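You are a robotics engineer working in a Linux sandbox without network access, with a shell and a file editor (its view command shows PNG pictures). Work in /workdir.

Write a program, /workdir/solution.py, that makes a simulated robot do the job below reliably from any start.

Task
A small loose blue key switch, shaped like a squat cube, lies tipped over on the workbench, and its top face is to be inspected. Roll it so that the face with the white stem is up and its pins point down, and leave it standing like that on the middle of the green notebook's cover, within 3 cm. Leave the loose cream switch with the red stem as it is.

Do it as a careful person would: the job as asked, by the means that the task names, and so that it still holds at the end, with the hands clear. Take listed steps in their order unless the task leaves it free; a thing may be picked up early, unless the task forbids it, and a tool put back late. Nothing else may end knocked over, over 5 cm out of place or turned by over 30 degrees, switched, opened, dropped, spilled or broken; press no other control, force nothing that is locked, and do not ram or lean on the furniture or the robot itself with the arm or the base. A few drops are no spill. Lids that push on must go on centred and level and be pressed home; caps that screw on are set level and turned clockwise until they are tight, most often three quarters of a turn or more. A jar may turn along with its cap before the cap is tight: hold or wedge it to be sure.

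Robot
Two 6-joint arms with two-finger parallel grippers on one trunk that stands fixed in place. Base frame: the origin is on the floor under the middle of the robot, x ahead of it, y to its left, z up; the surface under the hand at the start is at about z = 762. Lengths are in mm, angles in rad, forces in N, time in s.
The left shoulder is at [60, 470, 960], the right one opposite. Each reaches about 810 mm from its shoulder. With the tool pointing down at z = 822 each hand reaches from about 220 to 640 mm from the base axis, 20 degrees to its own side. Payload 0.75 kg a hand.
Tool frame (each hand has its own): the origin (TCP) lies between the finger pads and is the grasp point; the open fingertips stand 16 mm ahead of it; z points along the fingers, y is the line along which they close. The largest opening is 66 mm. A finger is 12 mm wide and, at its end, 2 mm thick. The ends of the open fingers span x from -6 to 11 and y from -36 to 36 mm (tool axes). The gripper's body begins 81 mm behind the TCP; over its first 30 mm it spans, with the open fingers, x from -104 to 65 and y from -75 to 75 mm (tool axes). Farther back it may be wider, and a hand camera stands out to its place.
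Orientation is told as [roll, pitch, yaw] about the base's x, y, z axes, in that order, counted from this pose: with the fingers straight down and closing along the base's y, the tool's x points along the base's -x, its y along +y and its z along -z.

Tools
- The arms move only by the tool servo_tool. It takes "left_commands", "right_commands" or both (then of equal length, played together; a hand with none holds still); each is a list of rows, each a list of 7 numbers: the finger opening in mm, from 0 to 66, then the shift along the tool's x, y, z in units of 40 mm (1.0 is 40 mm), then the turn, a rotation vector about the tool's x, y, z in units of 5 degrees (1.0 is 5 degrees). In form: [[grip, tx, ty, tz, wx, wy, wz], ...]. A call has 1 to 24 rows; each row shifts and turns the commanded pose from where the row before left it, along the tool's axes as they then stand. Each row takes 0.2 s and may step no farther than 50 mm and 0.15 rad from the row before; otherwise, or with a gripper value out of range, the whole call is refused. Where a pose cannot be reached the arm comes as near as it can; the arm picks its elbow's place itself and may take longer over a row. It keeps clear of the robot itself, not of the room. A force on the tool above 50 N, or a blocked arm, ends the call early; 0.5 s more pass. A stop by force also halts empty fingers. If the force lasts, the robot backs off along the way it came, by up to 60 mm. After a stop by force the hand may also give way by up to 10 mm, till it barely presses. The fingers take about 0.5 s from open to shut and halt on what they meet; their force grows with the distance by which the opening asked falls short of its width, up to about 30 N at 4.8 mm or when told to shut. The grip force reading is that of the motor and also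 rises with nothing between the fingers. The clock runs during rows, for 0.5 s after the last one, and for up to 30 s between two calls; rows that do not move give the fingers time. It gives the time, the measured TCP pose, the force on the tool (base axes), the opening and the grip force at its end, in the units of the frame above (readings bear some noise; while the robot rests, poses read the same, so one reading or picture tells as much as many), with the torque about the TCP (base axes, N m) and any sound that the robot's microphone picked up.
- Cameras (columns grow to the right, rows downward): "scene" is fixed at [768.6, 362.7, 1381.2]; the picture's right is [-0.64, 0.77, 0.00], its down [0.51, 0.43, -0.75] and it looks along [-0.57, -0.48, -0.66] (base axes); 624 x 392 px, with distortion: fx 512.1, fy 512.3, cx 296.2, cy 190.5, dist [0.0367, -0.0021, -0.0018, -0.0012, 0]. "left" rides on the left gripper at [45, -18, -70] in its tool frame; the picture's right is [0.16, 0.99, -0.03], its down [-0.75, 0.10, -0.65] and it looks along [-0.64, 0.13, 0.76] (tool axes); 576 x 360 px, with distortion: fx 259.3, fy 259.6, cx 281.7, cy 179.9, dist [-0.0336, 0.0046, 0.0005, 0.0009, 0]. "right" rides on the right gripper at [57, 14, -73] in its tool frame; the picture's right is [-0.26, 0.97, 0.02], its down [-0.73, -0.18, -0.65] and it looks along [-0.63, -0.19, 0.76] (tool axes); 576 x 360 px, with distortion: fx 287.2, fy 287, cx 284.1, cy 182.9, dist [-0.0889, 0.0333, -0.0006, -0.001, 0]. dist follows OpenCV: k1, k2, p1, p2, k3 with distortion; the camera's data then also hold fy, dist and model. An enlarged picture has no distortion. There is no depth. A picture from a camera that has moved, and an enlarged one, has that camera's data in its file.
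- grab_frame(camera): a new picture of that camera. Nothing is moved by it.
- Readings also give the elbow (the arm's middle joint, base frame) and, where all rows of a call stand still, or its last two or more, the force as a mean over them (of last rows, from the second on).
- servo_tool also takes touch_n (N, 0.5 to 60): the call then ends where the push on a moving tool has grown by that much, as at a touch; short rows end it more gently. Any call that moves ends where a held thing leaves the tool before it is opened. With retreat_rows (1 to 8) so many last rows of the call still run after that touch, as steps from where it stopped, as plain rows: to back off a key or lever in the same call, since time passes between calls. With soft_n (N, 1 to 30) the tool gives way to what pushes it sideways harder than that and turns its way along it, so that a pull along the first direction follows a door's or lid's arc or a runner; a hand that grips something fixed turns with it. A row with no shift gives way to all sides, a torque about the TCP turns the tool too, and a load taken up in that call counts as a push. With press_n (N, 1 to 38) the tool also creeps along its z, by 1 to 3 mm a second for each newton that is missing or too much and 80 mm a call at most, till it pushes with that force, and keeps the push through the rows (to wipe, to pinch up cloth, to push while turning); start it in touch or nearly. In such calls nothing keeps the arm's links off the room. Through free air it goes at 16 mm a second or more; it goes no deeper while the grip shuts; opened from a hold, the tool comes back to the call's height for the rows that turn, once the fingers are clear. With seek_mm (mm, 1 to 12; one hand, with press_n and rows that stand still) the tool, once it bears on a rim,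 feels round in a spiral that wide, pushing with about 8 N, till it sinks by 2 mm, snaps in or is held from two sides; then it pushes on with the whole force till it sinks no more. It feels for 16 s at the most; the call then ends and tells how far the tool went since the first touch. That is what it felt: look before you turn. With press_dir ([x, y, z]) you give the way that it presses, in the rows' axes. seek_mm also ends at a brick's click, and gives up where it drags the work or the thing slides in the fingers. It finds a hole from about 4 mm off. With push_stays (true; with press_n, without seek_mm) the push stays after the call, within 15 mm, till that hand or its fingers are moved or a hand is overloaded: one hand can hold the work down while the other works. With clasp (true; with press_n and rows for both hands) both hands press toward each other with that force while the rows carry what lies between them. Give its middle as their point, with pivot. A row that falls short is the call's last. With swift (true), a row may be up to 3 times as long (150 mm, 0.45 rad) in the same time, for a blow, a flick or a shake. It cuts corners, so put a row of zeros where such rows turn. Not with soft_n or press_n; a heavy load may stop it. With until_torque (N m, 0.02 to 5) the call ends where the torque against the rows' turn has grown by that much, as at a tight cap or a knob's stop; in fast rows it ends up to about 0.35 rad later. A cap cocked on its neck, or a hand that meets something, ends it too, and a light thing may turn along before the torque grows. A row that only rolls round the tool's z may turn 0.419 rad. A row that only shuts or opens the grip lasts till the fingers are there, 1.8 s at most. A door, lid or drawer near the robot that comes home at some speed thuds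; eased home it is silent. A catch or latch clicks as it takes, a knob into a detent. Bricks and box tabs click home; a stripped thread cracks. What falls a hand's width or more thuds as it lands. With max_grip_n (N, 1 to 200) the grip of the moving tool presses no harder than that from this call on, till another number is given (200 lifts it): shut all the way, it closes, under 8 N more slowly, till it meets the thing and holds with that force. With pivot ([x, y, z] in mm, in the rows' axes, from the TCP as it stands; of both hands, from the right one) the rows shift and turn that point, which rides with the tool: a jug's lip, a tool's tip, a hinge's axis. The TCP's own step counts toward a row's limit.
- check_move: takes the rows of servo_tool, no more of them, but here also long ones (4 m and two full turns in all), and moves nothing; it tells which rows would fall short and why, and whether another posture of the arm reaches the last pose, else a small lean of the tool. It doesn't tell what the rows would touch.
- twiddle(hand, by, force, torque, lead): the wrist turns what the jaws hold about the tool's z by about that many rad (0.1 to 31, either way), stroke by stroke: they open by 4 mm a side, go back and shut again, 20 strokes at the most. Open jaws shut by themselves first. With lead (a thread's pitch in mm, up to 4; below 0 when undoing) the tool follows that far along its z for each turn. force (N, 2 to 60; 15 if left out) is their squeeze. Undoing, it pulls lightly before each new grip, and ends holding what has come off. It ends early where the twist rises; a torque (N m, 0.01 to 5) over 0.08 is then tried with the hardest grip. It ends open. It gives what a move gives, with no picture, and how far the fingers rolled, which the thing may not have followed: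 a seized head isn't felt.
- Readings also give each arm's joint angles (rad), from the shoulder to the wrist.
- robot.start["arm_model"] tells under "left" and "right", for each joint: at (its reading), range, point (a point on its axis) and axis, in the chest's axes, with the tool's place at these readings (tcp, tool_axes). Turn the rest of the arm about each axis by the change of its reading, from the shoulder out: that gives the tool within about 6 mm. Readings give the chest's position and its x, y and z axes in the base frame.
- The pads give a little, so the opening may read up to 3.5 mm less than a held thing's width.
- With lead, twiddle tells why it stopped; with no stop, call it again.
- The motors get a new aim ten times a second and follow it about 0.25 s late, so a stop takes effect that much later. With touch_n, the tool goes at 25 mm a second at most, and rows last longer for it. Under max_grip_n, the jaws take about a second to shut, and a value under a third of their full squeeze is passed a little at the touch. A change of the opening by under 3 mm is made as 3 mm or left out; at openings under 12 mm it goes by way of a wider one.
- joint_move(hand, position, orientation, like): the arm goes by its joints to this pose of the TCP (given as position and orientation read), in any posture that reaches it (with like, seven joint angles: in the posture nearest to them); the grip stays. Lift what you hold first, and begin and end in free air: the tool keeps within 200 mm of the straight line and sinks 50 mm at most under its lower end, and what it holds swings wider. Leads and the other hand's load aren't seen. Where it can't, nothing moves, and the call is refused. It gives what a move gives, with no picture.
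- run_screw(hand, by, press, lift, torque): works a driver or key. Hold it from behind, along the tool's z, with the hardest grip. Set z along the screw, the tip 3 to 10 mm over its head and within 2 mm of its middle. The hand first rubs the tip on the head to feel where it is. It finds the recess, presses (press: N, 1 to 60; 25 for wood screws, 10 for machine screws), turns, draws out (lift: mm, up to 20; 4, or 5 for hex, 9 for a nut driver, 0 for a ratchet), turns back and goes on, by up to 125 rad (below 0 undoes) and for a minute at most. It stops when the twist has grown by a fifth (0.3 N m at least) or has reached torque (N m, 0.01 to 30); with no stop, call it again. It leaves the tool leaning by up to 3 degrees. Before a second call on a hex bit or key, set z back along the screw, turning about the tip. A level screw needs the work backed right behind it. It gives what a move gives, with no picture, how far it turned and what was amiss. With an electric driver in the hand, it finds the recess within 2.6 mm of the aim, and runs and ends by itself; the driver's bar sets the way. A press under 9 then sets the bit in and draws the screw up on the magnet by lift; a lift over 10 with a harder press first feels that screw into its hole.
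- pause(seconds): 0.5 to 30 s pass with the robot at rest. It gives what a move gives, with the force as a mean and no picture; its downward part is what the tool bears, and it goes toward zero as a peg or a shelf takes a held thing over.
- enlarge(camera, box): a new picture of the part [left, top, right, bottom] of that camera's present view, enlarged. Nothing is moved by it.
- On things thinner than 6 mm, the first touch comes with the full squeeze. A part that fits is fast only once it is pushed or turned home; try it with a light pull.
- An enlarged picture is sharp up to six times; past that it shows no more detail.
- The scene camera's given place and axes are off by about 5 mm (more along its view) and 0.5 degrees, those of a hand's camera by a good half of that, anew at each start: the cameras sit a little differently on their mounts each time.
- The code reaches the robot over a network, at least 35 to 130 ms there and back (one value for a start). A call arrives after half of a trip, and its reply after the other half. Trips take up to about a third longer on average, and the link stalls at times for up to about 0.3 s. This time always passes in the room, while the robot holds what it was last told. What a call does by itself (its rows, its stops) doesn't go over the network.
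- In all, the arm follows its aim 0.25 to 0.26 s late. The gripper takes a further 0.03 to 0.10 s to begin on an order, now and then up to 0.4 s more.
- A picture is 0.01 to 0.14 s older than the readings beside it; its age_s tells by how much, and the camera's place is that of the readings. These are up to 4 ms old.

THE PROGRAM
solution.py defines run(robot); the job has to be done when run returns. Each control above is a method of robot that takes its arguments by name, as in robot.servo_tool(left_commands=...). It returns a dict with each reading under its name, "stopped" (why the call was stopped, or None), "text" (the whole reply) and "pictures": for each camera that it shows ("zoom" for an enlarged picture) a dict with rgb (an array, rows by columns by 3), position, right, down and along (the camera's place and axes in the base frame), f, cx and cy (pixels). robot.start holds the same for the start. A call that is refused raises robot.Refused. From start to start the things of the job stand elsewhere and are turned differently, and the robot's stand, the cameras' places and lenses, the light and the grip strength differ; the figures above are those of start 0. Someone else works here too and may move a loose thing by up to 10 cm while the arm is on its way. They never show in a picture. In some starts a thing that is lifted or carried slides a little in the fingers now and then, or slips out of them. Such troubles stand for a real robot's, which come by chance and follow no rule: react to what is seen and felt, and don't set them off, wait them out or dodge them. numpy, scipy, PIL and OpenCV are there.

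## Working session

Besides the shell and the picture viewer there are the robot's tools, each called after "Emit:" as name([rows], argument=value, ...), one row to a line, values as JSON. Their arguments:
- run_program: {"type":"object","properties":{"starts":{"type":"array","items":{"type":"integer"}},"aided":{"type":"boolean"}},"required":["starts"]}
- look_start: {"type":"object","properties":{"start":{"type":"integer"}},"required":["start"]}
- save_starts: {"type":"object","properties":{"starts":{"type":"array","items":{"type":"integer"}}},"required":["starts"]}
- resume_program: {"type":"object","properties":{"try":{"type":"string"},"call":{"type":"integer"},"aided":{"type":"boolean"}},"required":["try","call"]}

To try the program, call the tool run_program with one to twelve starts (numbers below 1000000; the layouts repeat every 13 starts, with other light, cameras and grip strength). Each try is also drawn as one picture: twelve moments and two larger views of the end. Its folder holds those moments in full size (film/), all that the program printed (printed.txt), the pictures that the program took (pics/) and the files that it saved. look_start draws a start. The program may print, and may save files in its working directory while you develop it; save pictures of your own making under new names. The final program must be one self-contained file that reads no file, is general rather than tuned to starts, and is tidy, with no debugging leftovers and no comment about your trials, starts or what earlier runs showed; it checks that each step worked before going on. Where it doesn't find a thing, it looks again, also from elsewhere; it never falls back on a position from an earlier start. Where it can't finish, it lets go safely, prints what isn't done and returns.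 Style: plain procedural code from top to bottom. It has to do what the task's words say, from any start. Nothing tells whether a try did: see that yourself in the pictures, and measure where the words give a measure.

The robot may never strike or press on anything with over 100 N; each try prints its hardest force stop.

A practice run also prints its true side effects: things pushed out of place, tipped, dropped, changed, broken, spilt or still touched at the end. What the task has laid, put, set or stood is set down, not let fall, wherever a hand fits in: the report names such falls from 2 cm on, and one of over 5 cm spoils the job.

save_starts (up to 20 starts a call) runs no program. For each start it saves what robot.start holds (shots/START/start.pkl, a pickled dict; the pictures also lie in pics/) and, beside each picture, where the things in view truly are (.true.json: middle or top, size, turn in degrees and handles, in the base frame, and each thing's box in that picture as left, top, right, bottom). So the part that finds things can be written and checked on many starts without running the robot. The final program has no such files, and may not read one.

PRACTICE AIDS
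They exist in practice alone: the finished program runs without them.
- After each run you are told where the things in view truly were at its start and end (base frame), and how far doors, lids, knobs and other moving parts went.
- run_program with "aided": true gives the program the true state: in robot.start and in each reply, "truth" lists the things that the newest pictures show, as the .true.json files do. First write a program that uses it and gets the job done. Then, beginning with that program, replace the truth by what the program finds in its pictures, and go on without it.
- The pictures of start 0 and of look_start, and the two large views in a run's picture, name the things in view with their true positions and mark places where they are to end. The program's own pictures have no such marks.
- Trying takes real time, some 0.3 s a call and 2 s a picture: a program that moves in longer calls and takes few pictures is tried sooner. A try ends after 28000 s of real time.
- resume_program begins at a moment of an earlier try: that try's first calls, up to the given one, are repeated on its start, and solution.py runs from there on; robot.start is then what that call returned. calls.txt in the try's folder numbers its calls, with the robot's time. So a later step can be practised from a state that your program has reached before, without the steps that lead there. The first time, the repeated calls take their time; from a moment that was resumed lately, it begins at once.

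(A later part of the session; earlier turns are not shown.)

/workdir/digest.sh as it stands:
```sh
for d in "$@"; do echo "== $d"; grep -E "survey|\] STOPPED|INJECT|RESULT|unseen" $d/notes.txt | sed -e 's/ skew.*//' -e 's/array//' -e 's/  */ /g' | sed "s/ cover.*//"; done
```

```bash
cd /workdir && sed -i 's/|STOPPED|empty//; s/cut -c1-110/sed "s\/ cover.*\/\/"/' digest.sh && sed -i 's/survey|INJECT/survey|\\] STOPPED|INJECT/' digest.sh && sh digest.sh runs/017_start* | cut -c1-90
```

```text
== runs/017_start302
[4] survey scene [365. 222.9 767.3] tilt 1.96 score 0.57
[28] STOPPED stopped in row 1 (left hand): the force on the tool changed by as much as was
[28] INJECT STOPPED [393.3 42.8 786.3]
[34] survey scene [379.5 105.7 761.9] tilt 143.13 score 0.60
[79] RESULT stopover (180, ([ 2.2, 8. , -7. ]))
[84] survey scene [433.9 115.7 761.5] tilt 180.00 score 0.60
[123] RESULT stopover (116, ([14.4, -6.3, -2.1]))
[128] survey scene [504.4 93.5 764.3] tilt 116.05 score 0.64
[165] RESULT stopover (180, ([ 8.3, -10.5, 10.4]))
[170] survey scene [520.4 50.1 757.8] tilt 180.00 score 0.60
[203] RESULT stopover None
[208] survey scene [548.3 70. 768.5] tilt 143.13 score 0.60
[255] RESULT stopover (81, ([-0.2, -0.6, 8.1]))
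[325] survey left [496.2 77.6 759. ] tilt 81.37 score 0.60
[376] RESULT stopover (27, ([-2.7, 3.8, 10.7]))
[381] survey scene [508. 59.6 756. ] tilt 26.97 score 0.60
[429] RESULT middle (3, ([-5.7, 6.5, -0.3]))
[434] survey scene [388.8 -21.8 773.3] tilt 3.01 score 0.70
== runs/017_start305
[4] survey scene [ 458.8 -152.2 767. ] tilt 26.69 score 0.71
[28] STOPPED stopped in row 1 (right hand): the force on the tool changed by as much as wa
[28] INJECT STOPPED [ 425.2 -352.8 799.5]
[35] survey scene [ 458.3 -314.3 768.5] tilt 180.00 score 0.63
[81] RESULT stopover (116, ([-1. , 2. , 0.4]))
[86] survey scene [ 488. -298.3 764.7] tilt 116.05 score 0.67
[137] RESULT stopover (180, ([16.5, -4.2, -1.7]))
[142] survey scene [ 539.6 -331. 766.6] tilt 180.00 score 0.65
[184] RESULT stopover (180, ([ -0.3, -19.9, 0.6]))
[189] survey scene [ 505.1 -338.9 763.9] tilt 180.00 score 0.65
[238] RESULT stopover (116, ([ 0.3, -2.4, -0.4]))
[244] survey scene [ 432. -385.8 777.2] tilt 116.05 score 0.72
[299] RESULT stopover (180, ([ 12.2, -10.5, -2.1]))
[305] survey scene [ 441.8 -397.7 779.7] tilt 180.00 score 0.66
[354] RESULT stopover (116, ([ 3.3, -3.9, -4.2]))
[360] survey scene [ 447.1 -391.2 780.9] tilt 116.05 score 0.69
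[405] RESULT stopover (180, ([ 15.5, -10.9, -3.4]))
[411] survey scene [ 456.7 -400.6 780.4] tilt 180.00 score 0.69
[461] RESULT stopover (116, ([-0.1, -0. , -4.7]))
[467] survey scene [ 463.4 -388.2 781.2] tilt 116.05 score 0.69
[521] RESULT stopover (180, ([16.7, -8.1, -2.3]))
[527] survey scene [ 477.1 -398.4 780. ] tilt 180.00 score 0.70
[560] RESULT stopover None
[565] survey scene [ 464.8 -387.3 781. ] tilt 116.05 score 0.70
[613] RESULT stopover (180, ([14.2, -9.8, -3.2]))
[618] survey scene [ 474.2 -398.4 780.4] tilt 180.00 score 0.69
== runs/017_start310
[4] survey scene [401.1 -32.4 767. ] tilt 26.83 score 0.67
[28] STOPPED stopped in row 1 (right hand): the force on the tool changed by as much as wa
[28] INJECT STOPPED [ 441.2 -227.8 794.7]
[34] survey scene [ 422.5 -187.6 764.7] tilt 180.00 score 0.63
[72] survey scene [ 417.8 -159.6 763.8] tilt 180.00 score 0.60
[88] survey scene [ 415. -141.1 758. ] tilt 180.00 score 0.61
[125] survey scene [ 414.9 -128.5 765.8] tilt 128.22 score 0.62
[150] STOPPED stopped in row 4 (right hand): the force on the tool passed its limit at 50 
[155] survey scene [ 411.9 -130.4 765.2] tilt 113.06 score 0.61
[160] survey scene [ 408.9 -129.9 762.3] tilt 180.00 score 0.60
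[180] survey scene [ 412.1 -105.3 764.4] tilt 180.00 score 0.60
[190] survey scene [ 412.2 -105.3 764.4] tilt 180.00 score 0.60
[228] survey scene [ 416.5 -101.1 766.6] tilt 113.70 score 0.61
[250] survey scene [418.4 -72.8 754.1] tilt 112.46 score 0.60
[267] survey scene [408.1 -80.1 761.7] tilt 180.00 score 0.62
[312] survey scene [432.2 -21.6 760.6] tilt 126.92 score 0.60
== runs/017_start311
[4] survey scene [297.1 132.7 767. ] tilt 26.24 score 0.70
[28] STOPPED stopped in row 1 (right hand): the force on the tool changed by as much as wa
[28] INJECT STOPPED [329.6 38.2 802.2]
[34] survey scene [313.5 61.9 772.1] tilt 143.13 score 0.67
[70] RESULT stopover (143, ([-10. , 8.4, -2.7]))
[75] survey scene [354. 49.2 773. ] tilt 143.13 score 0.67
[126] RESULT stopover (180, ([ -2.6, -10.1, -4.9]))
[131] survey scene [395.5 19.6 771.7] tilt 180.00 score 0.64
[182] RESULT stopover (116, ([ 1.3, 2. , -5.6]))
[187] survey scene [339.2 10.9 772. ] tilt 116.05 score 0.64
[227] RESULT stopover None
[233] survey scene [414.9 65.3 769.8] tilt 116.05 score 0.68
[282] RESULT stopover None
[287] survey scene [439.8 44.3 771.5] tilt 180.00 score 0.65
[333] RESULT stopover (180, ([10.7, -5.3, 1.5]))
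[338] survey scene [393.9 8.3 769.1] tilt 180.00 score 0.66
[374] RESULT stopover None
[379] survey scene [459.7 -31.5 771.4] tilt 180.00 score 0.66
[392] survey scene [466.2 -14.2 766.6] tilt 180.00 score 0.66
[432] survey scene [458.8 -22.6 769.7] tilt 180.00 score 0.66
[441] survey scene [458.8 -22.6 769.7] tilt 180.00 score 0.66
[480] survey scene [463.5 -22.3 759.6] tilt 180.00 score 0.65
```

```bash
cd /workdir && ls && wc -l src/*.py && cat build.sh digest.sh && cat src/a_geometry.py src/b_switch.py
```

```text
an1.py
an2.py
arm.py
build.sh
dbg.py
digest.sh
exp.py
find.py
fing.py
fitdims.py
kin.py
lib.py
mkset.py
mont.py
pics
rise.py
runs
shots
show.py
solution.py
src
start0
t1.py
t2.py
t3.py
t4.py
t5.py
t6.py
t7.py
tmp
tr.py
truth.py
vis.py
  107 src/a_geometry.py
  246 src/b_switch.py
  102 src/c_bench.py
  187 src/d_arm.py
   76 src/e_look.py
  105 src/f_plan.py
  356 src/g_job.py
   33 src/x_exp.py
   20 src/y_inject.py
   20 src/z_debug.py
 1252 total
cd /workdir; cat src/[a-g]_*.py src/z_debug.py > solution.py; cp solution.py lib.py; python3 -m pyflakes solution.py 2>/dev/null | head
for d in "$@"; do echo "== $d"; grep -E "survey|\] STOPPED|INJECT|RESULT|unseen" $d/notes.txt | sed -e 's/ skew.*//' -e 's/array//' -e 's/  */ /g' | sed "s/ cover.*//"; done
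"""Stands the loose blue key switch, stem up, on the middle of the green notebook's cover.

Lengths are in mm. A pose is a position p and a rotation matrix R in the base frame.
"""
from itertools import product

import cv2
import numpy as np
from scipy.spatial.transform import Rotation

UP = np.array([0.0, 0.0, 1.0])
HANDS = ("left", "right")


# ---------------------------------------------------------------- geometry and pictures

def unit(v):
    return v / np.linalg.norm(v, axis=-1, keepdims=True)


def rot(v):
    return cv2.Rodrigues(np.asarray(v, float))[0]


def rotvec(R):
    return Rotation.from_matrix(R).as_rotvec()


def angle(a, b):
    """The angle between two directions, in degrees."""
    return float(np.degrees(np.arccos(np.clip(unit(a) @ unit(b), -1, 1))))


def apart(a, b):
    """The level distance between two points."""
    return float(np.linalg.norm((a - b)[:2]))


def swing(a, b):
    """The smallest rotation that takes direction a to direction b."""
    axis = np.cross(a, b)
    return rot(axis / (np.linalg.norm(axis) + 1e-12) * np.radians(angle(a, b)))


def frame_about(z):
    """A rotation whose third column is z."""
    x = unit(np.cross(np.eye(3)[np.argmin(np.abs(z))], z))
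    return np.column_stack([x, np.cross(z, x), z])


def lattice(values, dimensions):
    return np.stack(np.meshgrid(*[values] * dimensions), -1)


def axes(pic):
    return np.column_stack([pic["right"], pic["down"], pic["along"]])


def placed(pic, position, R):
    """The same picture with its camera at another pose."""
    return dict(pic, position=position, right=R[:, 0], down=R[:, 1], along=R[:, 2])


def lens(pic):
    matrix = np.array([[pic["f"], 0, pic["cx"]], [0, pic.get("fy", pic["f"]), pic["cy"]], [0, 0, 1.0]])
    return matrix, np.asarray(pic.get("dist", np.zeros(5)), float)


def project(pic, points):
    local = (np.reshape(points, (-1, 3)) - pic["position"]) @ axes(pic)
    pixels = cv2.projectPoints(local, np.zeros(3), np.zeros(3), *lens(pic))[0]
    return pixels.reshape(np.shape(points)[:-1] + (2,))


def in_view(pic, points):
    pixels = project(pic, points)
    inside = (pixels > 1).all(-1) & (pixels < np.array(pic["rgb"].shape[1::-1]) - 2).all(-1)
    return inside & (unit(points - pic["position"]) @ pic["along"] > 0.55)


def rays(pic, pixels):
    flat = cv2.undistortPoints(np.reshape(pixels, (-1, 1, 2)).astype(float), *lens(pic))[:, 0]
    ways = unit(np.column_stack([flat, np.ones(len(flat))]) @ axes(pic).T)
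    return ways.reshape(np.shape(pixels)[:-1] + (3,))


def on_level(pic, pixels, z):
    """Where the rays through these pixels come down to height z."""
    ways = rays(pic, pixels)
    return pic["position"] + ways * (z - pic["position"][2]) / np.minimum(ways[..., 2:], -0.05)


def sample(image, pixels):
    grid = np.asarray(pixels, np.float32)
    return cv2.remap(np.asarray(image, np.float32), grid[..., 0], grid[..., 1], cv2.INTER_LINEAR,
                     borderMode=cv2.BORDER_REPLICATE)


def balanced(pic, blur=0.8):
    """The picture with its colour cast taken out; pale grey things come out near 1."""
    rgb = cv2.GaussianBlur(pic["rgb"].astype(np.float32), (0, 0), blur)
    low, high = rgb.min(2), rgb.max(2)
    pale = (low > 0.68 * high) & (low > 0.55 * np.percentile(low, 99.7))
    if (pale & (high < 250)).sum() > 200:
        pale &= high < 250
    return rgb / (np.median(rgb[pale], 0) if pale.any() else np.float32(160))


# ---------------------------------------------------------------- the switch's shape and its pose in a picture

BLUE, GREY, WHITE = 1, 2, 3

# Blocks in the switch's own axes: z along the stem, the pins on the +y side, the origin at mid height.
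# Each has a low corner, a high corner, a taper, a colour and a number of probes on its edges along x, y and z.
PARTS = [
    ((-6.72, -6.72, -2.23), (6.72, 6.72, 2.67), -0.15, BLUE, (13, 13, 4)),  # base
    ((-7.5, -7.5, 2.67), (7.5, 7.5, 3.2), 0, BLUE, (15, 15, 0)),  # flange
    ((-6.77, -6.77, 3.2), (6.77, 6.77, 5.17), 0.54, GREY, (13, 13, 0)),  # lid
    ((-5.0, -2.15, 5.17), (5.0, 2.15, 8.14), 0, WHITE, (10, 4, 3)),  # stem
    ((-1.5, 2.15, 5.17), (1.5, 3.33, 8.05), 0, WHITE, (4, 2, 3)),  # nose of the stem
    ((-7.05, 1.7, -2.2), (7.05, 4.93, 2.67), 0, GREY, (0, 3, 4)),  # clips
    ((-7.05, -4.93, -2.2), (7.05, -1.7, 2.67), 0, GREY, (0, 3, 4)),
    ((-2.7, -6.2, -2.26), (2.7, -3.4, -2.0), 0, GREY, (4, 2, 0)),  # window
    ((-1.4, -1.4, -4.85), (1.4, 1.4, -2.23), 0, BLUE, (1, 1, 2)),  # post and pegs
    ((4.7, -0.8, -4.75), (6.3, 0.8, -2.23), 0, BLUE, (0, 0, 1)),
    ((-6.3, -0.8, -4.75), (-4.7, 0.8, -2.23), 0, BLUE, (0, 0, 1)),
    ((-0.5, 5.85, -5.4), (0.5, 6.15, -2.23), 0, WHITE, (1, 0, 2)),  # pins
    ((4.55, 3.85, -5.4), (5.55, 4.15, -2.23), 0, WHITE, (1, 0, 2)),
]

# Which way is up, in the switch's axes, when it stands on post and pins, lies on an edge, or lies on its side or head.
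STANDING = unit(np.array([0.018, 0.047, 1.0]))
TIPPED = unit(np.array([[0.0, 0.454, 0.891], [0.446, 0.0, 0.895], [0.184, 0.25, 0.951]]))
OVERTURNED = unit(np.array([[0, 0.988, 0.15], [0, -0.988, 0.15], [0.996, 0, 0.092], [-0.996, 0, 0.092], [0.9, 0, -0.44],
                            [-0.9, 0, -0.44], [0, 0.6, -0.8], [0, -0.6, -0.8], [0, 0, -1]]))
# It is set down with the post a shade lower than the pins: landing on the pins would rock it over the post.
LANDING = unit(STANDING + [0.026, 0.04, 0.0])


def build_shape():
    """Corners, face planes and edge probes of the switch's blocks."""
    corners, normals, offsets, probes = [], [], [], []
    for number, (low, high, taper, _, counts) in enumerate(PARTS):
        ends = np.moveaxis(np.indices((2, 2, 2)), 0, -1)
        corner = np.where(ends, high, low) + taper * ends[..., 2:] * (1 - 2 * ends) * [1, 1, 0]
        slope = taper / (high[2] - low[2])
        normal = np.array([[-1, 0, slope], [0, -1, slope], [0, 0, -1], [1, 0, slope], [0, 1, slope], [0, 0, 1]])
        corners.append(corner.reshape(8, 3))
        normals.append(normal)
        offsets.append(np.append(normal[:3] @ corner[0, 0, 0], normal[3:] @ corner[1, 1, 1]))
        for axis, count in enumerate(counts):
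            for a, b in np.moveaxis(corner, axis, 2).reshape(4, 2, 3):
                probes += [(a + (b - a) * (i + 1) / (count + 1), unit(b - a), number) for i in range(count)]
    at, way, part = (np.array(column) for column in zip(*probes))
    return {"corners": np.vstack(corners), "normals": np.swapaxes(normals, 0, 1), "offsets": np.transpose(offsets),
            "colours": np.array([block[3] for block in PARTS]), "probe_at": at, "probe_way": way, "probe_part": part}


SHAPE = build_shape()


def foot_depth(R):
    """How far the switch reaches below its middle."""
    return -(SHAPE["corners"] @ R[2]).min()


def is_overturned(R):
    return angle(R[:, 2], UP) > 40


def cast(eye, ways):
    """What rays in the switch's axes meet first: colour (0 for nothing), face number and distance."""
    slope = (SHAPE["normals"] @ ways.T + 1e-9).astype(np.float32)
    reach = (SHAPE["offsets"] - SHAPE["normals"] @ eye).astype(np.float32)[..., None] / slope
    enter = np.where(slope < 0, reach, -np.inf)
    near = enter.max(0)
    near[near > np.where(slope < 0, np.inf, reach).min(0)] = np.inf
    part, n = near.argmin(0), np.arange(len(ways))
    hit = np.isfinite(near[part, n])
    return SHAPE["colours"][part] * hit, np.where(hit, 6 * part + enter[:, part, n].argmax(0), -1), near[part, n]


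BEARINGS = np.radians(np.arange(0, 360, 5))
RINGS = np.linspace(0.08, 1.0, 14)[:, None, None] * np.stack([np.cos(BEARINGS), np.sin(BEARINGS)], -1)


def signature(mask):
    """Middle, radius and ring spectra of a blob, for matching it at any size and turn."""
    centre, radius = cv2.minEnclosingCircle(cv2.findNonZero((mask > 0.5).astype(np.uint8)))
    rings = sample(cv2.GaussianBlur(mask, (0, 0), radius / 14), centre + radius * RINGS)
    rings = (rings - rings.mean()) * np.sqrt(RINGS[:, :1, 0])
    return np.array(centre), radius, np.fft.rfft(rings / (np.linalg.norm(rings) + 1e-9))


def build_views(count=400):
    """Signatures of the switch's blue parts as seen from all round."""
    views, plane = [], lattice(np.arange(-40, 41) / 3, 2).reshape(-1, 2)
    for i in range(count):
        z, bearing = 1 - (2 * i + 1) / count, i * np.pi * (3 - np.sqrt(5))
        view = frame_about(np.append(np.sqrt(1 - z * z) * np.array([np.cos(bearing), np.sin(bearing)]), z))
        colour = cast(-200 * view[:, 2], unit(plane @ view[:, :2].T + 200 * view[:, 2]))[0]
        centre, radius, rings = signature((colour == BLUE).reshape(81, 81).astype(np.float32))
        views.append((view, (centre - 40) / 3, radius / 3, rings))
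    return views


VIEWS = build_views()


def colour_maps(pic):
    """Blueness, brightness and darkness of a picture; None if nothing in it is blue."""
    rgb = balanced(pic)
    excess = rgb[..., 2] - rgb[..., :2].max(2)
    tint = excess / (rgb[..., 2] + 0.5)
    strong = tint > 0.08
    if strong.sum() < 30:
        return None
    mask = tint > max(0.05, 0.3 * np.percentile(tint[strong], 75))
    return {"blue": np.clip(excess / np.percentile(excess[strong], 75), 0, 1.2), "mask": mask.astype(np.float32),
            "light": np.log(rgb.mean(2) + 0.1), "dark": ((rgb.max(2) < 0.33) & ~mask).astype(np.float32)}


def lone_blobs(pic, maps, place):
    """Masks of the blue blobs of a switch's size that lie wholly in the picture, the nearest to place first."""
    scale = pic["f"] / ((place - pic["position"]) @ pic["along"])
    gap = int(7 * scale) | 1
    count, labels = cv2.connectedComponents(cv2.dilate(cv2.medianBlur(maps["mask"].astype(np.uint8), 3),
                                                       np.ones((gap, gap))))
    blobs = []
    for label in range(1, count):
        mask = maps["mask"] * (labels == label)
        pixels = cv2.findNonZero(mask.astype(np.uint8))
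        centre, radius = cv2.minEnclosingCircle(pixels)
        if 4.5 < radius / scale < 15 and mask[1:-1, 1:-1].sum() == len(pixels):
            blobs.append((np.linalg.norm(centre - project(pic, place)), np.array(centre), mask))
    return [blob[1:] for blob in sorted(blobs, key=lambda blob: blob[0])]


def first_guesses(pic, middle, mask, distance, count=12):
    """Poses at which the switch's blue parts would look like this blob."""
    sight = frame_about(rays(pic, middle))
    plane = lattice(np.arange(-120, 121) / 6, 2) @ sight[:, :2].T
    flat = sample(mask, project(pic, pic["position"] + distance * sight[:, 2] + plane))
    if (flat > 0.5).sum() < 30:
        return []
    centre, radius, rings = signature(flat)
    centre, radius = (centre - 120) / 6, radius / 6
    match = np.fft.irfft((np.conj([view[3] for view in VIEWS]) * rings).sum(1))
    guesses = []
    for index in np.argsort(-match, axis=None)[:800]:
        view, offset, size, _ = VIEWS[index // len(BEARINGS)]
        turned = sight @ rot(UP * BEARINGS[index % len(BEARINGS)])
        R = turned @ view.T
        if all(R[:, 2] @ other[:, 2] < 0.95 or abs(R[:, 0] @ other[:, 0]) < 0.9 for _, other in guesses):
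            p = pic["position"] + sight @ np.append(centre, distance) * size / radius - turned[:, :2] @ offset
            guesses.append((p, R))
            if len(guesses) == count:
                break
    return guesses


def edge_matches(pic, maps, p, R, span):
    """For each visible probe: its place, the way across its edge, the gap to the edge in the picture, a weight."""
    eye = (pic["position"] - p) @ R
    sight = SHAPE["probe_at"] - eye
    side = unit(np.cross(sight, SHAPE["probe_way"]))
    colour_a, face_a, depth_a = cast(eye, unit(sight + 0.12 * side))
    colour_b, face_b, depth_b = cast(eye, unit(sight - 0.12 * side))
    sign = (colour_a == BLUE) * 1.0 - (colour_b == BLUE)
    seen = (face_a != face_b) & (np.maximum(depth_a, depth_b) > np.linalg.norm(sight, axis=1) - 0.5)
    seen &= (face_a // 6 == SHAPE["probe_part"]) | (face_b // 6 == SHAPE["probe_part"])
    seen &= (sign != 0) | (colour_a == WHITE) | (colour_b == WHITE)
    points, across, sign = SHAPE["probe_at"][seen] @ R.T + p, side[seen] @ R.T, sign[seen, None]
    steps = np.arange(-span - 0.2, span + 0.25, 0.1)
    pixels = project(pic, points)
    lines = pixels[:, None] + steps[:, None] * (project(pic, points + across) - pixels)[:, None]
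    blue, light = sample(maps["blue"], lines), sample(maps["light"], lines)
    plain = np.maximum(blue, sample(maps["dark"], lines)) < 0.35
    rise = np.where(sign != 0, (blue[:, 4:] - blue[:, :-4]) * sign,
                    4 * np.abs(light[:, 4:] - light[:, :-4]) * plain[:, 4:] * plain[:, :-4])
    steps = steps[2:-2]
    best = (rise * np.exp(-0.5 * (steps / span) ** 2)).argmax(1)
    strength = rise[np.arange(len(rise)), best]
    peak = np.clip(rise - 0.6 * strength[:, None], 1e-9, None) * (np.abs(steps - steps[best, None]) < 0.35)
    return points, across, peak @ steps / peak.sum(1), np.clip(2.5 * strength - 0.25, 0, 1)


def refine(pic, maps, p, R, spans, tilt_damping):
    """Draws the switch's edges onto those in the picture, searching ever more narrowly."""
    for span in spans:
        points, across, gaps, trust = edge_matches(pic, maps, p, R, span)
        effect = np.hstack([across, np.cross(points - p, across)])
        sight = p - pic["position"]
        damping = np.diag([0.01, 0.01, 0.01, tilt_damping, tilt_damping, 3])
        damping[:3, :3] -= np.outer(unit(sight), unit(sight)) * (0.01 - 64 / (sight @ sight))
        step = np.zeros(6)
        for _ in range(3):
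            weight = trust / (1 + ((gaps - effect @ step) / (0.25 * span)) ** 2)
            step = np.linalg.solve((effect.T * weight) @ effect + span * damping, effect.T @ (weight * gaps))
        p, R = p + step[:3], rot(step[3:]) @ R
    return p, R


def fit_score(pic, maps, p, R):
    """How well the switch at this pose explains the picture's blue areas and edges, from 0 to 1."""
    _, _, gaps, trust = edge_matches(pic, maps, p, R, 0.4)
    grid = p + lattice(np.linspace(-14, 14, 64), 2) @ frame_about(unit(p - pic["position"]))[:, :2].T
    colour = cast((pic["position"] - p) @ R, unit(grid.reshape(-1, 3) - pic["position"]) @ R)[0].reshape(64, 64)
    pixels = project(pic, grid)
    mask, model = sample(maps["mask"], pixels), (colour == BLUE) * (1 - 0.7 * sample(maps["dark"], pixels))
    overlap = 2 * (model * mask).sum() / (model.sum() + mask.sum() + 1e-9)
    return 0.5 * overlap + 0.5 * np.mean(trust * np.exp(-0.5 * (gaps / 0.2) ** 2))


def best_fit(pic, maps, guesses, spans, tilt_damping=3):
    poses = [refine(pic, maps, p, R, spans, tilt_damping) for p, R in guesses]
    return max(({"p": p, "R": R, "score": fit_score(pic, maps, p, R)} for p, R in poses), key=lambda fit: fit["score"])


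def quarter_turns(R, like):
    """The four turns about the stem that look much the same; or, given a likely turn, the one nearest to it."""
    turns = [R @ rot(UP * k * np.pi / 2) for k in range(4)]
    return turns if like is None else [max(turns, key=lambda turned: np.trace(turned @ like.T))]


def fit_overturned(pic, maps, fit, turns):
    """From the side or below the tilt shows poorly: prefers a tilt at which the switch can rest, if that fits too."""
    options = sorted(product(turns, OVERTURNED), key=lambda option: angle(option[0] @ option[1], UP))
    to_near_face, guesses = 7 * unit(pic["position"] - fit["p"]), []
    for R, rest in options[:3 * len(turns)]:
        level = swing(R @ rest, UP)
        guesses.append((fit["p"] + to_near_face - level @ to_near_face, level @ R))
    rested = best_fit(pic, maps, guesses, (1.5, 1.2, 1.0, 0.7, 0.5, 0.4, 0.3, 0.3), tilt_damping=1e7)
    return rested if rested["score"] > fit["score"] - 0.15 else fit


def fit_switch(pic, place, R, resting):
    """The pose and score of what looks most like the switch near place (R: its likely turn, or None), or None."""
    maps = colour_maps(pic)
    if maps is None:
        return None
    distance = np.linalg.norm(place - pic["position"])
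    guesses = [] if R is None else [(place, R)]
    for middle, mask in lone_blobs(pic, maps, place)[:2]:
        guesses += first_guesses(pic, middle, mask, distance)
    if not guesses:
        return None
    fit = best_fit(pic, maps, guesses, (1.5, 1.2, 1.0, 0.7, 0.5, 0.4))
    turns = quarter_turns(fit["R"], R)
    fit = best_fit(pic, maps, [(fit["p"], turned) for turned in turns], (0.9, 0.6, 0.4, 0.4, 0.3, 0.3))
    if resting and is_overturned(fit["R"]):
        return fit_overturned(pic, maps, fit, quarter_turns(fit["R"], R))
    return fit
```

```bash
cd /workdir && cat src/c_bench.py src/d_arm.py src/e_look.py
```

```text
# ---------------------------------------------------------------- the bench in a wide picture

BENCH_Z = 762.0  # a first guess; the hand cameras measure it
COVER_HEIGHT = 13.0
COVER_HALF = np.array([74.0, 105.0])  # A5


def blue_spots(pic, z):
    """Merits and places of small blue things that lie by themselves at about height z, the likeliest first."""
    rgb = balanced(pic, 1.2)
    tint = (rgb[..., 2] - rgb[..., :2].max(2)) / (rgb[..., 2] + 0.5) * (pic["rgb"].min(2) < 235)
    around = cv2.medianBlur((1000 * tint).clip(0, 255).astype(np.uint8), 31) / 1000
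    tint = (tint - around - 0.015).clip(0).astype(np.float32)
    smooth, light = cv2.GaussianBlur(tint, (0, 0), 2.5), rgb.max(2)
    spots = []
    for pixel in np.argwhere((smooth == cv2.dilate(smooth, np.ones((11, 11)))) & (smooth > 0.003))[:, ::-1]:
        place = on_level(pic, pixel, z)
        if 170 < place[0] < 740 and abs(place[1]) < 650:
            scale = pic["f"] / ((place - pic["position"]) @ pic["along"])
            disc, ring = pixel + 9 * scale * RINGS, pixel + 29 * scale * RINGS[10:]
            blue, neighbour = sample(tint, disc).mean(), sample(smooth, ring).max()
            open_ground = min(1, (sample(light, ring) > 0.35).mean() / 0.9)
            merit = min(blue, 0.02) * (open_ground * blue / (blue + 4 * neighbour + 1e-9)) ** 2
            if merit > 0.0002:
                spots.append((merit, place))
    return sorted(spots, key=lambda spot: -spot[0])


def from_above(pic, z):
    """A 2 mm grid of places at height z and their colours in the picture; black where it does not show them."""
    xs, ys = np.meshgrid(np.arange(100, 860, 2.0), np.arange(-800, 800, 2.0))
    grid = np.stack([xs, ys, np.full(xs.shape, z)], -1)
    return grid, sample(balanced(pic), project(pic, grid)) * in_view(pic, grid)[..., None]


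def is_green(rgb):
    return rgb[..., 1] > 1.14 * np.maximum(rgb[..., 0], rgb[..., 2]) + 0.02


def fit_cover(pic, z):
    """The pose of the notebook's cover, which may be partly hidden, and the share of it that shows; or None."""
    grid, rgb = from_above(pic, z)
    green = is_green(rgb)
    if green.sum() < 1000:
        return None
    votes = np.where(green, 1.0, -1.0 * (rgb.min(2) > 0.55)).astype(np.float32)
    turns, offsets, shares = np.radians(np.arange(0, 180, 3)), lattice(np.arange(-132, 133, 2.0), 2), []
    for turn in turns:
        shape = (np.abs(offsets @ rot(UP * turn)[:2, :2]) < COVER_HALF).all(2).astype(np.float32)
        shares.append(cv2.filter2D(votes, -1, shape / shape.sum(), borderType=cv2.BORDER_CONSTANT))
    shares = np.array(shares)
    _, rows, columns = np.nonzero(shares > shares.max() - 0.004)
    places = grid[rows, columns]
    return {"p": places.mean(0), "R": rot(UP * turns[shares.max((1, 2)).argmax()]), "share": shares.max(),
            "doubt": np.ptp(places, axis=0).max() / 2}


def trace_cover(pic, cover):
    """The cover's full pose from its edges in a near view; None where too few of them show."""
    rgb, p, R = balanced(pic, 0.6), cover["p"], cover["R"]
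    normals = np.repeat([[1, 0, 0], [-1, 0, 0], [0, 1, 0], [0, -1, 0]], 60, axis=0)
    rim = (normals + np.cross(UP, normals) * np.tile(np.linspace(-0.9, 0.9, 60), 4)[:, None]) * [*COVER_HALF, 0]
    for span, width in ((30, 4), (20, 4), (12, 6), (6, 12), (4, 16), (3, 16), (2.5, 16), (2.5, 16)):
        points, outward, steps = p + rim @ R.T, normals @ R.T, np.linspace(-span, span, 41)
        lines = points[:, None] + steps[:, None] * outward[:, None]
        colours = sample(rgb, project(pic, lines)) * in_view(pic, lines)[..., None]
        green, pale = is_green(colours), colours.min(2)
        rise = (pale[:, width:] - pale[:, :-width]) * (green[:, :-width] & ~green[:, width:])
        at_edge = np.abs(np.arange(0.5, 40) - rise.argmax(1)[:, None] - width / 2) < width / 2 + 1
        slope = np.diff(pale).clip(0) ** 2 * at_edge + 1e-12
        sight = points - pic["position"]
        across = unit(np.cross(sight, np.cross(outward, R[:, 2])))
        gaps = slope @ (steps[1:] + steps[:-1]) / (2 * slope.sum(1)) * (outward * across).sum(1)
        effect, step = np.hstack([across, np.cross(points - p, across)]), np.zeros(6)
        damping = span * np.diag([0.01, 0.01, 0.03, 100, 100, 100])
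        for _ in range(4):
            trust = (rise.max(1) > 0.15) / (1 + ((gaps - effect @ step) / (0.2 * span)) ** 2)
            weighted = effect.T * trust * 130 ** 2 / (sight ** 2).sum(1)
            step = np.linalg.solve(weighted @ effect + damping, weighted @ gaps)
        p, R = p + step[:3], rot(step[3:]) @ R
    spread = np.sqrt(np.diag(np.linalg.inv(weighted @ effect + damping / 100)))
    note('trace', p - cover['p'], np.degrees(rotvec(swing(R[:, 2], UP)))[:2], 'sd', spread * [1, 1, 1, 57, 57, 57], trust.sum())
    sound = (spread < [10, 10, 1.8, 0.075, 0.075, 0.075]).all() and trust.sum() > 40
    return {"p": p, "R": R} if sound and angle(R[:, 2], UP) < 11 and abs(p[2] - cover["p"][2]) < 16 else None


def cover_margin(cover, places):
    """How far places lie inside the cover's outline; below 0 outside."""
    return (COVER_HALF - np.abs((places - cover["p"]) @ cover["R"])[..., :2]).min(-1)


def free_places(pic, z, cover):
    """Places with room for the fingers, on the bare bench at height z or on the cover."""
    grid, rgb = from_above(pic, z)
    low = rgb.min(2)
    bare = (low > 0.55) & (low > 0.8 * cv2.blur(low, (15, 15)))
    room = 2 * cv2.distanceTransform(bare.astype(np.uint8), cv2.DIST_L2, 3)
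    grid, room = grid[::10, ::10], room[::10, ::10]
    margin = cover_margin(cover, grid)
    return np.vstack([grid[(room > 40) & (margin < -45)], grid[margin > 40] + COVER_HEIGHT * UP])


# ---------------------------------------------------------------- the arms

JOINTS = [0, 1, 3, 4, 5, 6]  # the third of the seven readings is a dummy
FINGERS_DOWN = np.diag([-1.0, 1.0, -1.0])
TIP = np.array([2.4, 0.0, 15.6])  # midway between the fingers' ends, in the tool's frame
FINGER_HALF_WIDTH = 4.9


def take_reading(arm, reply):
    name = arm["name"]
    arm["p"] = np.array(reply[name + "_position"], float)
    arm["R"] = Rotation.from_euler("xyz", reply[name + "_orientation"]).as_matrix() @ FINGERS_DOWN
    arm["q"] = np.array(reply[name + "_joint angles"])[JOINTS]
    arm["width"], arm["support"] = reply[name + "_grip_width"], reply[name + "_wrist_force"][2]


def new_arm(start, name):
    """An arm's model and state. "skew" turns the tool's axes as read into the true ones; "aim" is the command."""
    model, chest = start["arm_model"][name], np.array(start["chest position"])
    arm = {"name": name, "zero": np.array(model["at"])[JOINTS], "range": np.array(model["range"])[JOINTS],
           "points": np.array(model["point"])[JOINTS] + chest, "axes": unit(np.array(model["axis"])[JOINTS]),
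           "skew": np.eye(3), "trim": np.zeros((2, 6)), "lead": np.zeros(6), "unsure_moves": 0, "outline_score": 0.0}
    take_reading(arm, start)
    arm["grip"], arm["home"] = float(np.clip(arm["width"], 0, 66)), (arm["p"], arm["R"])
    arm["lead"][1] = slack(arm, arm["q"])[:, 1] @ [0.3, 0.7]
    arm["aim"] = forward(arm, arm["zero"] + arm["lead"])[:2]
    return arm


def forward(arm, q):
    """Tool position, tool axes, Jacobian and joint places at the joint angles q."""
    R, shift, places, spins = np.eye(3), np.zeros(3), [], []
    for axis, point, turn in zip(arm["axes"], arm["points"], q - arm["zero"]):
        places.append(R @ point + shift)
        spins.append(R @ axis)
        R = R @ rot(axis * turn)
        shift = places[-1] - R @ point
    p = R @ arm["home"][0] + shift
    return p, R @ arm["home"][1], np.hstack([np.cross(spins, p - places), spins]).T, np.array(places)


def inverse(arm, p, R, q):
    """The joint angles near q that give a tool pose, or None."""
    for _ in range(20):
        at, turned, jacobian, _ = forward(arm, q)
        error = np.append(p - at, rotvec(R @ turned.T))
        if np.linalg.norm(error * [1, 1, 1, 200, 200, 200]) < 0.02:
            return q
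        step = np.linalg.lstsq(jacobian, error, rcond=None)[0]
        q = q + step * min(1, 0.4 / np.abs(step).max())
    return None


def joint_angles(arm):
    """The joint angles at which the model gives the tool's pose as read."""
    q = inverse(arm, arm["p"], arm["R"], arm["q"])
    return arm["q"] if q is None else q


def tip_pose(arm):
    """Where the fingertips are, and the tool's true axes."""
    R = arm["skew"] @ arm["R"]
    return arm["p"] + R @ TIP, R


def posture(arm, tip, R, spare=0.0):
    """Joint angles that put the fingertips at a pose, or None; spare (0 to 1) leaves room for corrections."""
    p, R = tip - R @ TIP, arm["skew"].T @ R
    shoulder, (home_p, home_R) = arm["points"][1], arm["home"]
    way, was = p + R @ ((arm["points"][4] - home_p) @ home_R) - shoulder, arm["points"][4] - shoulder
    if not 170 < np.linalg.norm(way) < 602 - 22 * spare:
        return None
    slew = np.arctan2(way[1], way[0]) - np.arctan2(was[1], was[0])
    spin = rotvec(swing(R[:, 2], -UP) @ R @ home_R.T)[2] - slew
    roll = (arm["zero"][5] + spin * arm["axes"][5, 2] + np.pi) % (2 * np.pi) - np.pi
    q = inverse(arm, p, R, np.array([arm["zero"][0] + slew * arm["axes"][0, 2], 0.6, 1.4, 0, 1.1, roll]))
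    if q is None or abs(q[3]) > 1.5 - 0.3 * spare or q[4] < 0.15 + 0.2 * spare:
        return None
    q[5] = (q[5] + np.pi) % (2 * np.pi) - np.pi
    margin = 0.06 + 0.2 * spare
    return q if (q > arm["range"][:, 0] + margin).all() and (q < arm["range"][:, 1] - margin).all() else None


def slack(arm, q):
    """How far each joint's command must lead it to turn it backward (first row) and forward (second row)."""
    places = forward(arm, q)[3]
    reach = apart(places[4], places[1])
    return arm["trim"] + np.array([[-3, -4 - 0.085 * reach, -7, -2, -4, -2], [3, 9 - 0.029 * reach, 7, 2, 4, 2]]) / 1000


def play(robot, arm, poses, **options):
    """Commands these tool poses in turn. False if the arm was stopped or fell short."""
    rows, (at, turned) = [], arm["aim"]
    for p, R in poses:
        shift, turn = p - at, rotvec(turned.T @ R)
        count = 1 + int(max(np.linalg.norm(shift) / 45, np.linalg.norm(turn) / 0.14))
        for _ in range(count):
            row = np.hstack([arm["grip"], shift @ turned / count / 40, np.degrees(turn) / count / 5]).tolist()
            at, turned = at + shift / count, turned @ rot(turn / count)
            rows.append((row, (at, turned)))
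    for first in range(0, len(rows), 24):
        batch, aims = zip(*rows[first:first + 24])
        try:
            reply = robot.servo_tool(**{arm["name"] + "_commands": list(batch)}, **options)
        except robot.Refused:
            return False
        take_reading(arm, reply)
        arm["aim"] = aims[-1]
        if reply["stopped"] or "short" in reply["text"]:
            lead = slack(arm, arm["q"]).mean(0)
            arm.update(aim=forward(arm, joint_angles(arm) + lead)[:2], lead=lead, unsure_moves=3)
            return False
    return True


def move(robot, arm, tip, R, pace=25.0, learn=0.5):
    """Takes the fingertips straight to a pose, pace mm a row, leading each joint by its slack. True if it ran."""
    goal = posture(arm, tip, R)
    if goal is None:
        return False
    begin, origin, target = joint_angles(arm), arm["p"], forward(arm, goal)[0]
    turn = max(np.abs(goal - begin).max(), np.abs(goal - begin)[[0, 3, 5]].sum())
    steps = 1 + int(max(np.linalg.norm(target - origin) / pace, turn / 0.12))
    path = []
    for share in np.linspace(0, 1, steps + 1):
        blend = begin + share * (goal - begin)
        q = inverse(arm, origin + share * (target - origin), forward(arm, blend)[1], blend)
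        path.append(blend if q is None else q)
    changes, poses, lead = np.diff(path, axis=0), [], arm["lead"]
    for q, change in zip(path, [*changes, changes[-1]]):
        ways = np.array([-change, change]) > 0.0012 / steps
        lead = np.where(ways.any(0), (slack(arm, q) * ways).sum(0), lead)
        poses.append(forward(arm, q + lead)[:2])
    if not play(robot, arm, poses + poses[-1:]):
        return False
    q = joint_angles(arm)
    note('short', 1000 * (goal - q), 'trim', 1000 * arm['trim'].ravel()) if learn and np.abs(goal - q).max() > 0.012 else None
    if learn and arm["unsure_moves"]:  # after a stop, free moves show where the command has got to
        arm.update(aim=forward(arm, q + lead)[:2], lead=lead, unsure_moves=arm["unsure_moves"] - 1)
    else:
        arm["lead"] = lead + goal - q
        arm["trim"] += learn * np.clip(goal - q, -0.012, 0.012) * ways
    return True


def settle(robot, arm):
    """Puts the command in the middle of each joint's slack, so that the hand neither creeps nor presses."""
    q = joint_angles(arm)
    arm["lead"] = slack(arm, q).mean(0)
    play(robot, arm, [forward(arm, q + arm["lead"])[:2]])


def set_grip(robot, arm, opening, **options):
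    arm["grip"] = opening
    play(robot, arm, [arm["aim"]], **options)


def finger_outline(opening):
    """Points on the fingers' outlines as the hand's camera sees them (from the tips' middle), and their ways."""
    w = FINGER_HALF_WIDTH
    corners = np.array([[-w - 5.7, 0, -30], [-w, 0, 0], [w, 0, 0], [w, 1.8, 0], [w + 5, 12.5, -25]])
    points, ways = [], []
    for side in (1, -1):
        line = (corners + [0, opening / 2, 0]) * [1, side, 1]
        for a, b, count in zip(line, line[1:], (8, 8, 2, 8)):
            points += [a + (b - a) * (i + 0.5) / count for i in range(count)]
            ways += [side * unit(b - a)] * count
    return np.array(points), np.array(ways)


def calibrate_mount(arm, pic):
    """Finds where the hand's camera sits against the fingertips, from their outline in a picture."""
    pic = placed(pic, (pic["position"] - arm["p"]) @ arm["R"] - TIP, arm["R"].T @ axes(pic))
    light = cv2.GaussianBlur(pic["rgb"].max(2).astype(np.float32), (0, 0), 0.7)
    points, ways = finger_outline(arm["width"])
    outward = unit(project(pic, points + 0.1 * ways) - project(pic, points))[:, ::-1] * [1, -1]
    offset = np.zeros(3)
    for reach, step, width in ((11, 1.0, 2.5), (3, 0.4, 1.5), (3, 0.15, 1.5)):
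        tries = offset + step * lattice(np.arange(-reach, reach + 1), 3).reshape(-1, 1, 3)
        pixels = project(pic, points + tries)
        contrast = sample(light, pixels + width * outward) - sample(light, pixels - width * outward)
        scores = (contrast / (sample(light, pixels + 4 * outward) + sample(light, pixels - 4 * outward) + 30)).mean(1)
        offset = tries[scores.argmax(), 0]
    if "mount" not in arm or scores.max() > arm["outline_score"]:
        arm["mount"], arm["outline_score"] = (pic["position"] - offset, axes(pic)), scores.max()


# ---------------------------------------------------------------- looking

GOOD_FIT = 0.58
FAIR_FIT = 0.48
CLOSE_SPAN = 48


def corrected(world, camera, pic):
    """A picture with its camera where it is known to be now."""
    if camera == "scene":
        return dict(pic, position=pic["position"] + world["scene_shift"])
    (tip, R), (offset, turned) = tip_pose(world[camera]), world[camera]["mount"]
    return placed(pic, tip + R @ offset, R @ turned)


def wide_picture(robot, world, camera):
    return corrected(world, camera, robot.grab_frame(camera=camera)["pictures"][camera])


def enlarged(robot, world, camera, box):
    return corrected(world, camera, robot.enlarge(camera=camera, box=[int(v) for v in box])["pictures"]["zoom"])


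def close_picture(robot, world, camera, place, span):
    """An enlarged picture about span mm high round a place; None if that is out of view."""
    view = corrected(world, camera, robot.start["pictures"][camera])
    if not in_view(view, place):
        return None
    size = np.array(view["rgb"].shape[1::-1])
    half = np.clip(0.5 * span * view["f"] / ((place - view["position"]) @ view["along"]), size[1] / 13, size[1] / 2)
    middle = np.clip(project(view, place), half, size - half)
    return enlarged(robot, world, camera, [*(middle - half), *(middle + half)])


def lies_alone(pic, place):
    """True where bare bench or cover shows all round a place, as it does not round a switch in the keyboard."""
    ring = place + 22 * RINGS[9:] @ frame_about(unit(place - pic["position"]))[:, :2].T
    rgb = sample(balanced(pic), project(pic, ring)) * in_view(pic, ring)[..., None]
    return ((rgb.min(2) > 0.5) | is_green(rgb)).mean() > 0.85


def look(robot, world, camera, place, R=None, span=CLOSE_SPAN, resting=True):
    """The switch as a camera sees it near a place, or None."""
    pic = close_picture(robot, world, camera, place, span)
    fit = pic and fit_switch(pic, place, R, resting)
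    if fit and camera != "scene" and span > CLOSE_SPAN:
        sight = unit(fit["p"] - pic["position"]) * np.linalg.norm(place - pic["position"])
        return look(robot, world, camera, pic["position"] + sight, R)
    if not fit or fit["score"] < FAIR_FIT:
        return None
    if not 0.7 < np.linalg.norm(fit["p"] - pic["position"]) / np.linalg.norm(place - pic["position"]) < 1.35:
        return None
    return dict(fit, eye=pic["position"], camera=camera, alone=lies_alone(pic, fit["p"]))


def seen_edge_on(switch):
    """True where the camera sees so little of the switch's top that its tilt is uncertain."""
    return 66 < angle(switch["eye"] - switch["p"], switch["R"][:, 2]) < 100


def look_at_rest(robot, world, arm, place, R=None, span=CLOSE_SPAN):
    """The resting switch from close by. Its known resting tilts show how the hand truly leans."""
    switch = look(robot, world, arm["name"], place, R, span)
    if not switch:
        return None
    poses = product((switch["R"], switch["R"] @ rot(UP * np.pi)), (STANDING, *TIPPED))
    _, turned, rest = min(((angle(turned @ rest, UP) + 6 * (turned is not switch["R"]), turned, rest)
                           for turned, rest in poses), key=lambda option: option[0])
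    if angle(arm["skew"].T @ turned @ rest, UP) > 11:
        return switch
    level = swing(turned @ rest, UP)
    fix = np.eye(3) if seen_edge_on(switch) else level
    arm["skew"] = fix @ arm["skew"]
    return dict(switch, p=arm["p"] + fix @ (switch["p"] - arm["p"]), R=level @ turned)
```

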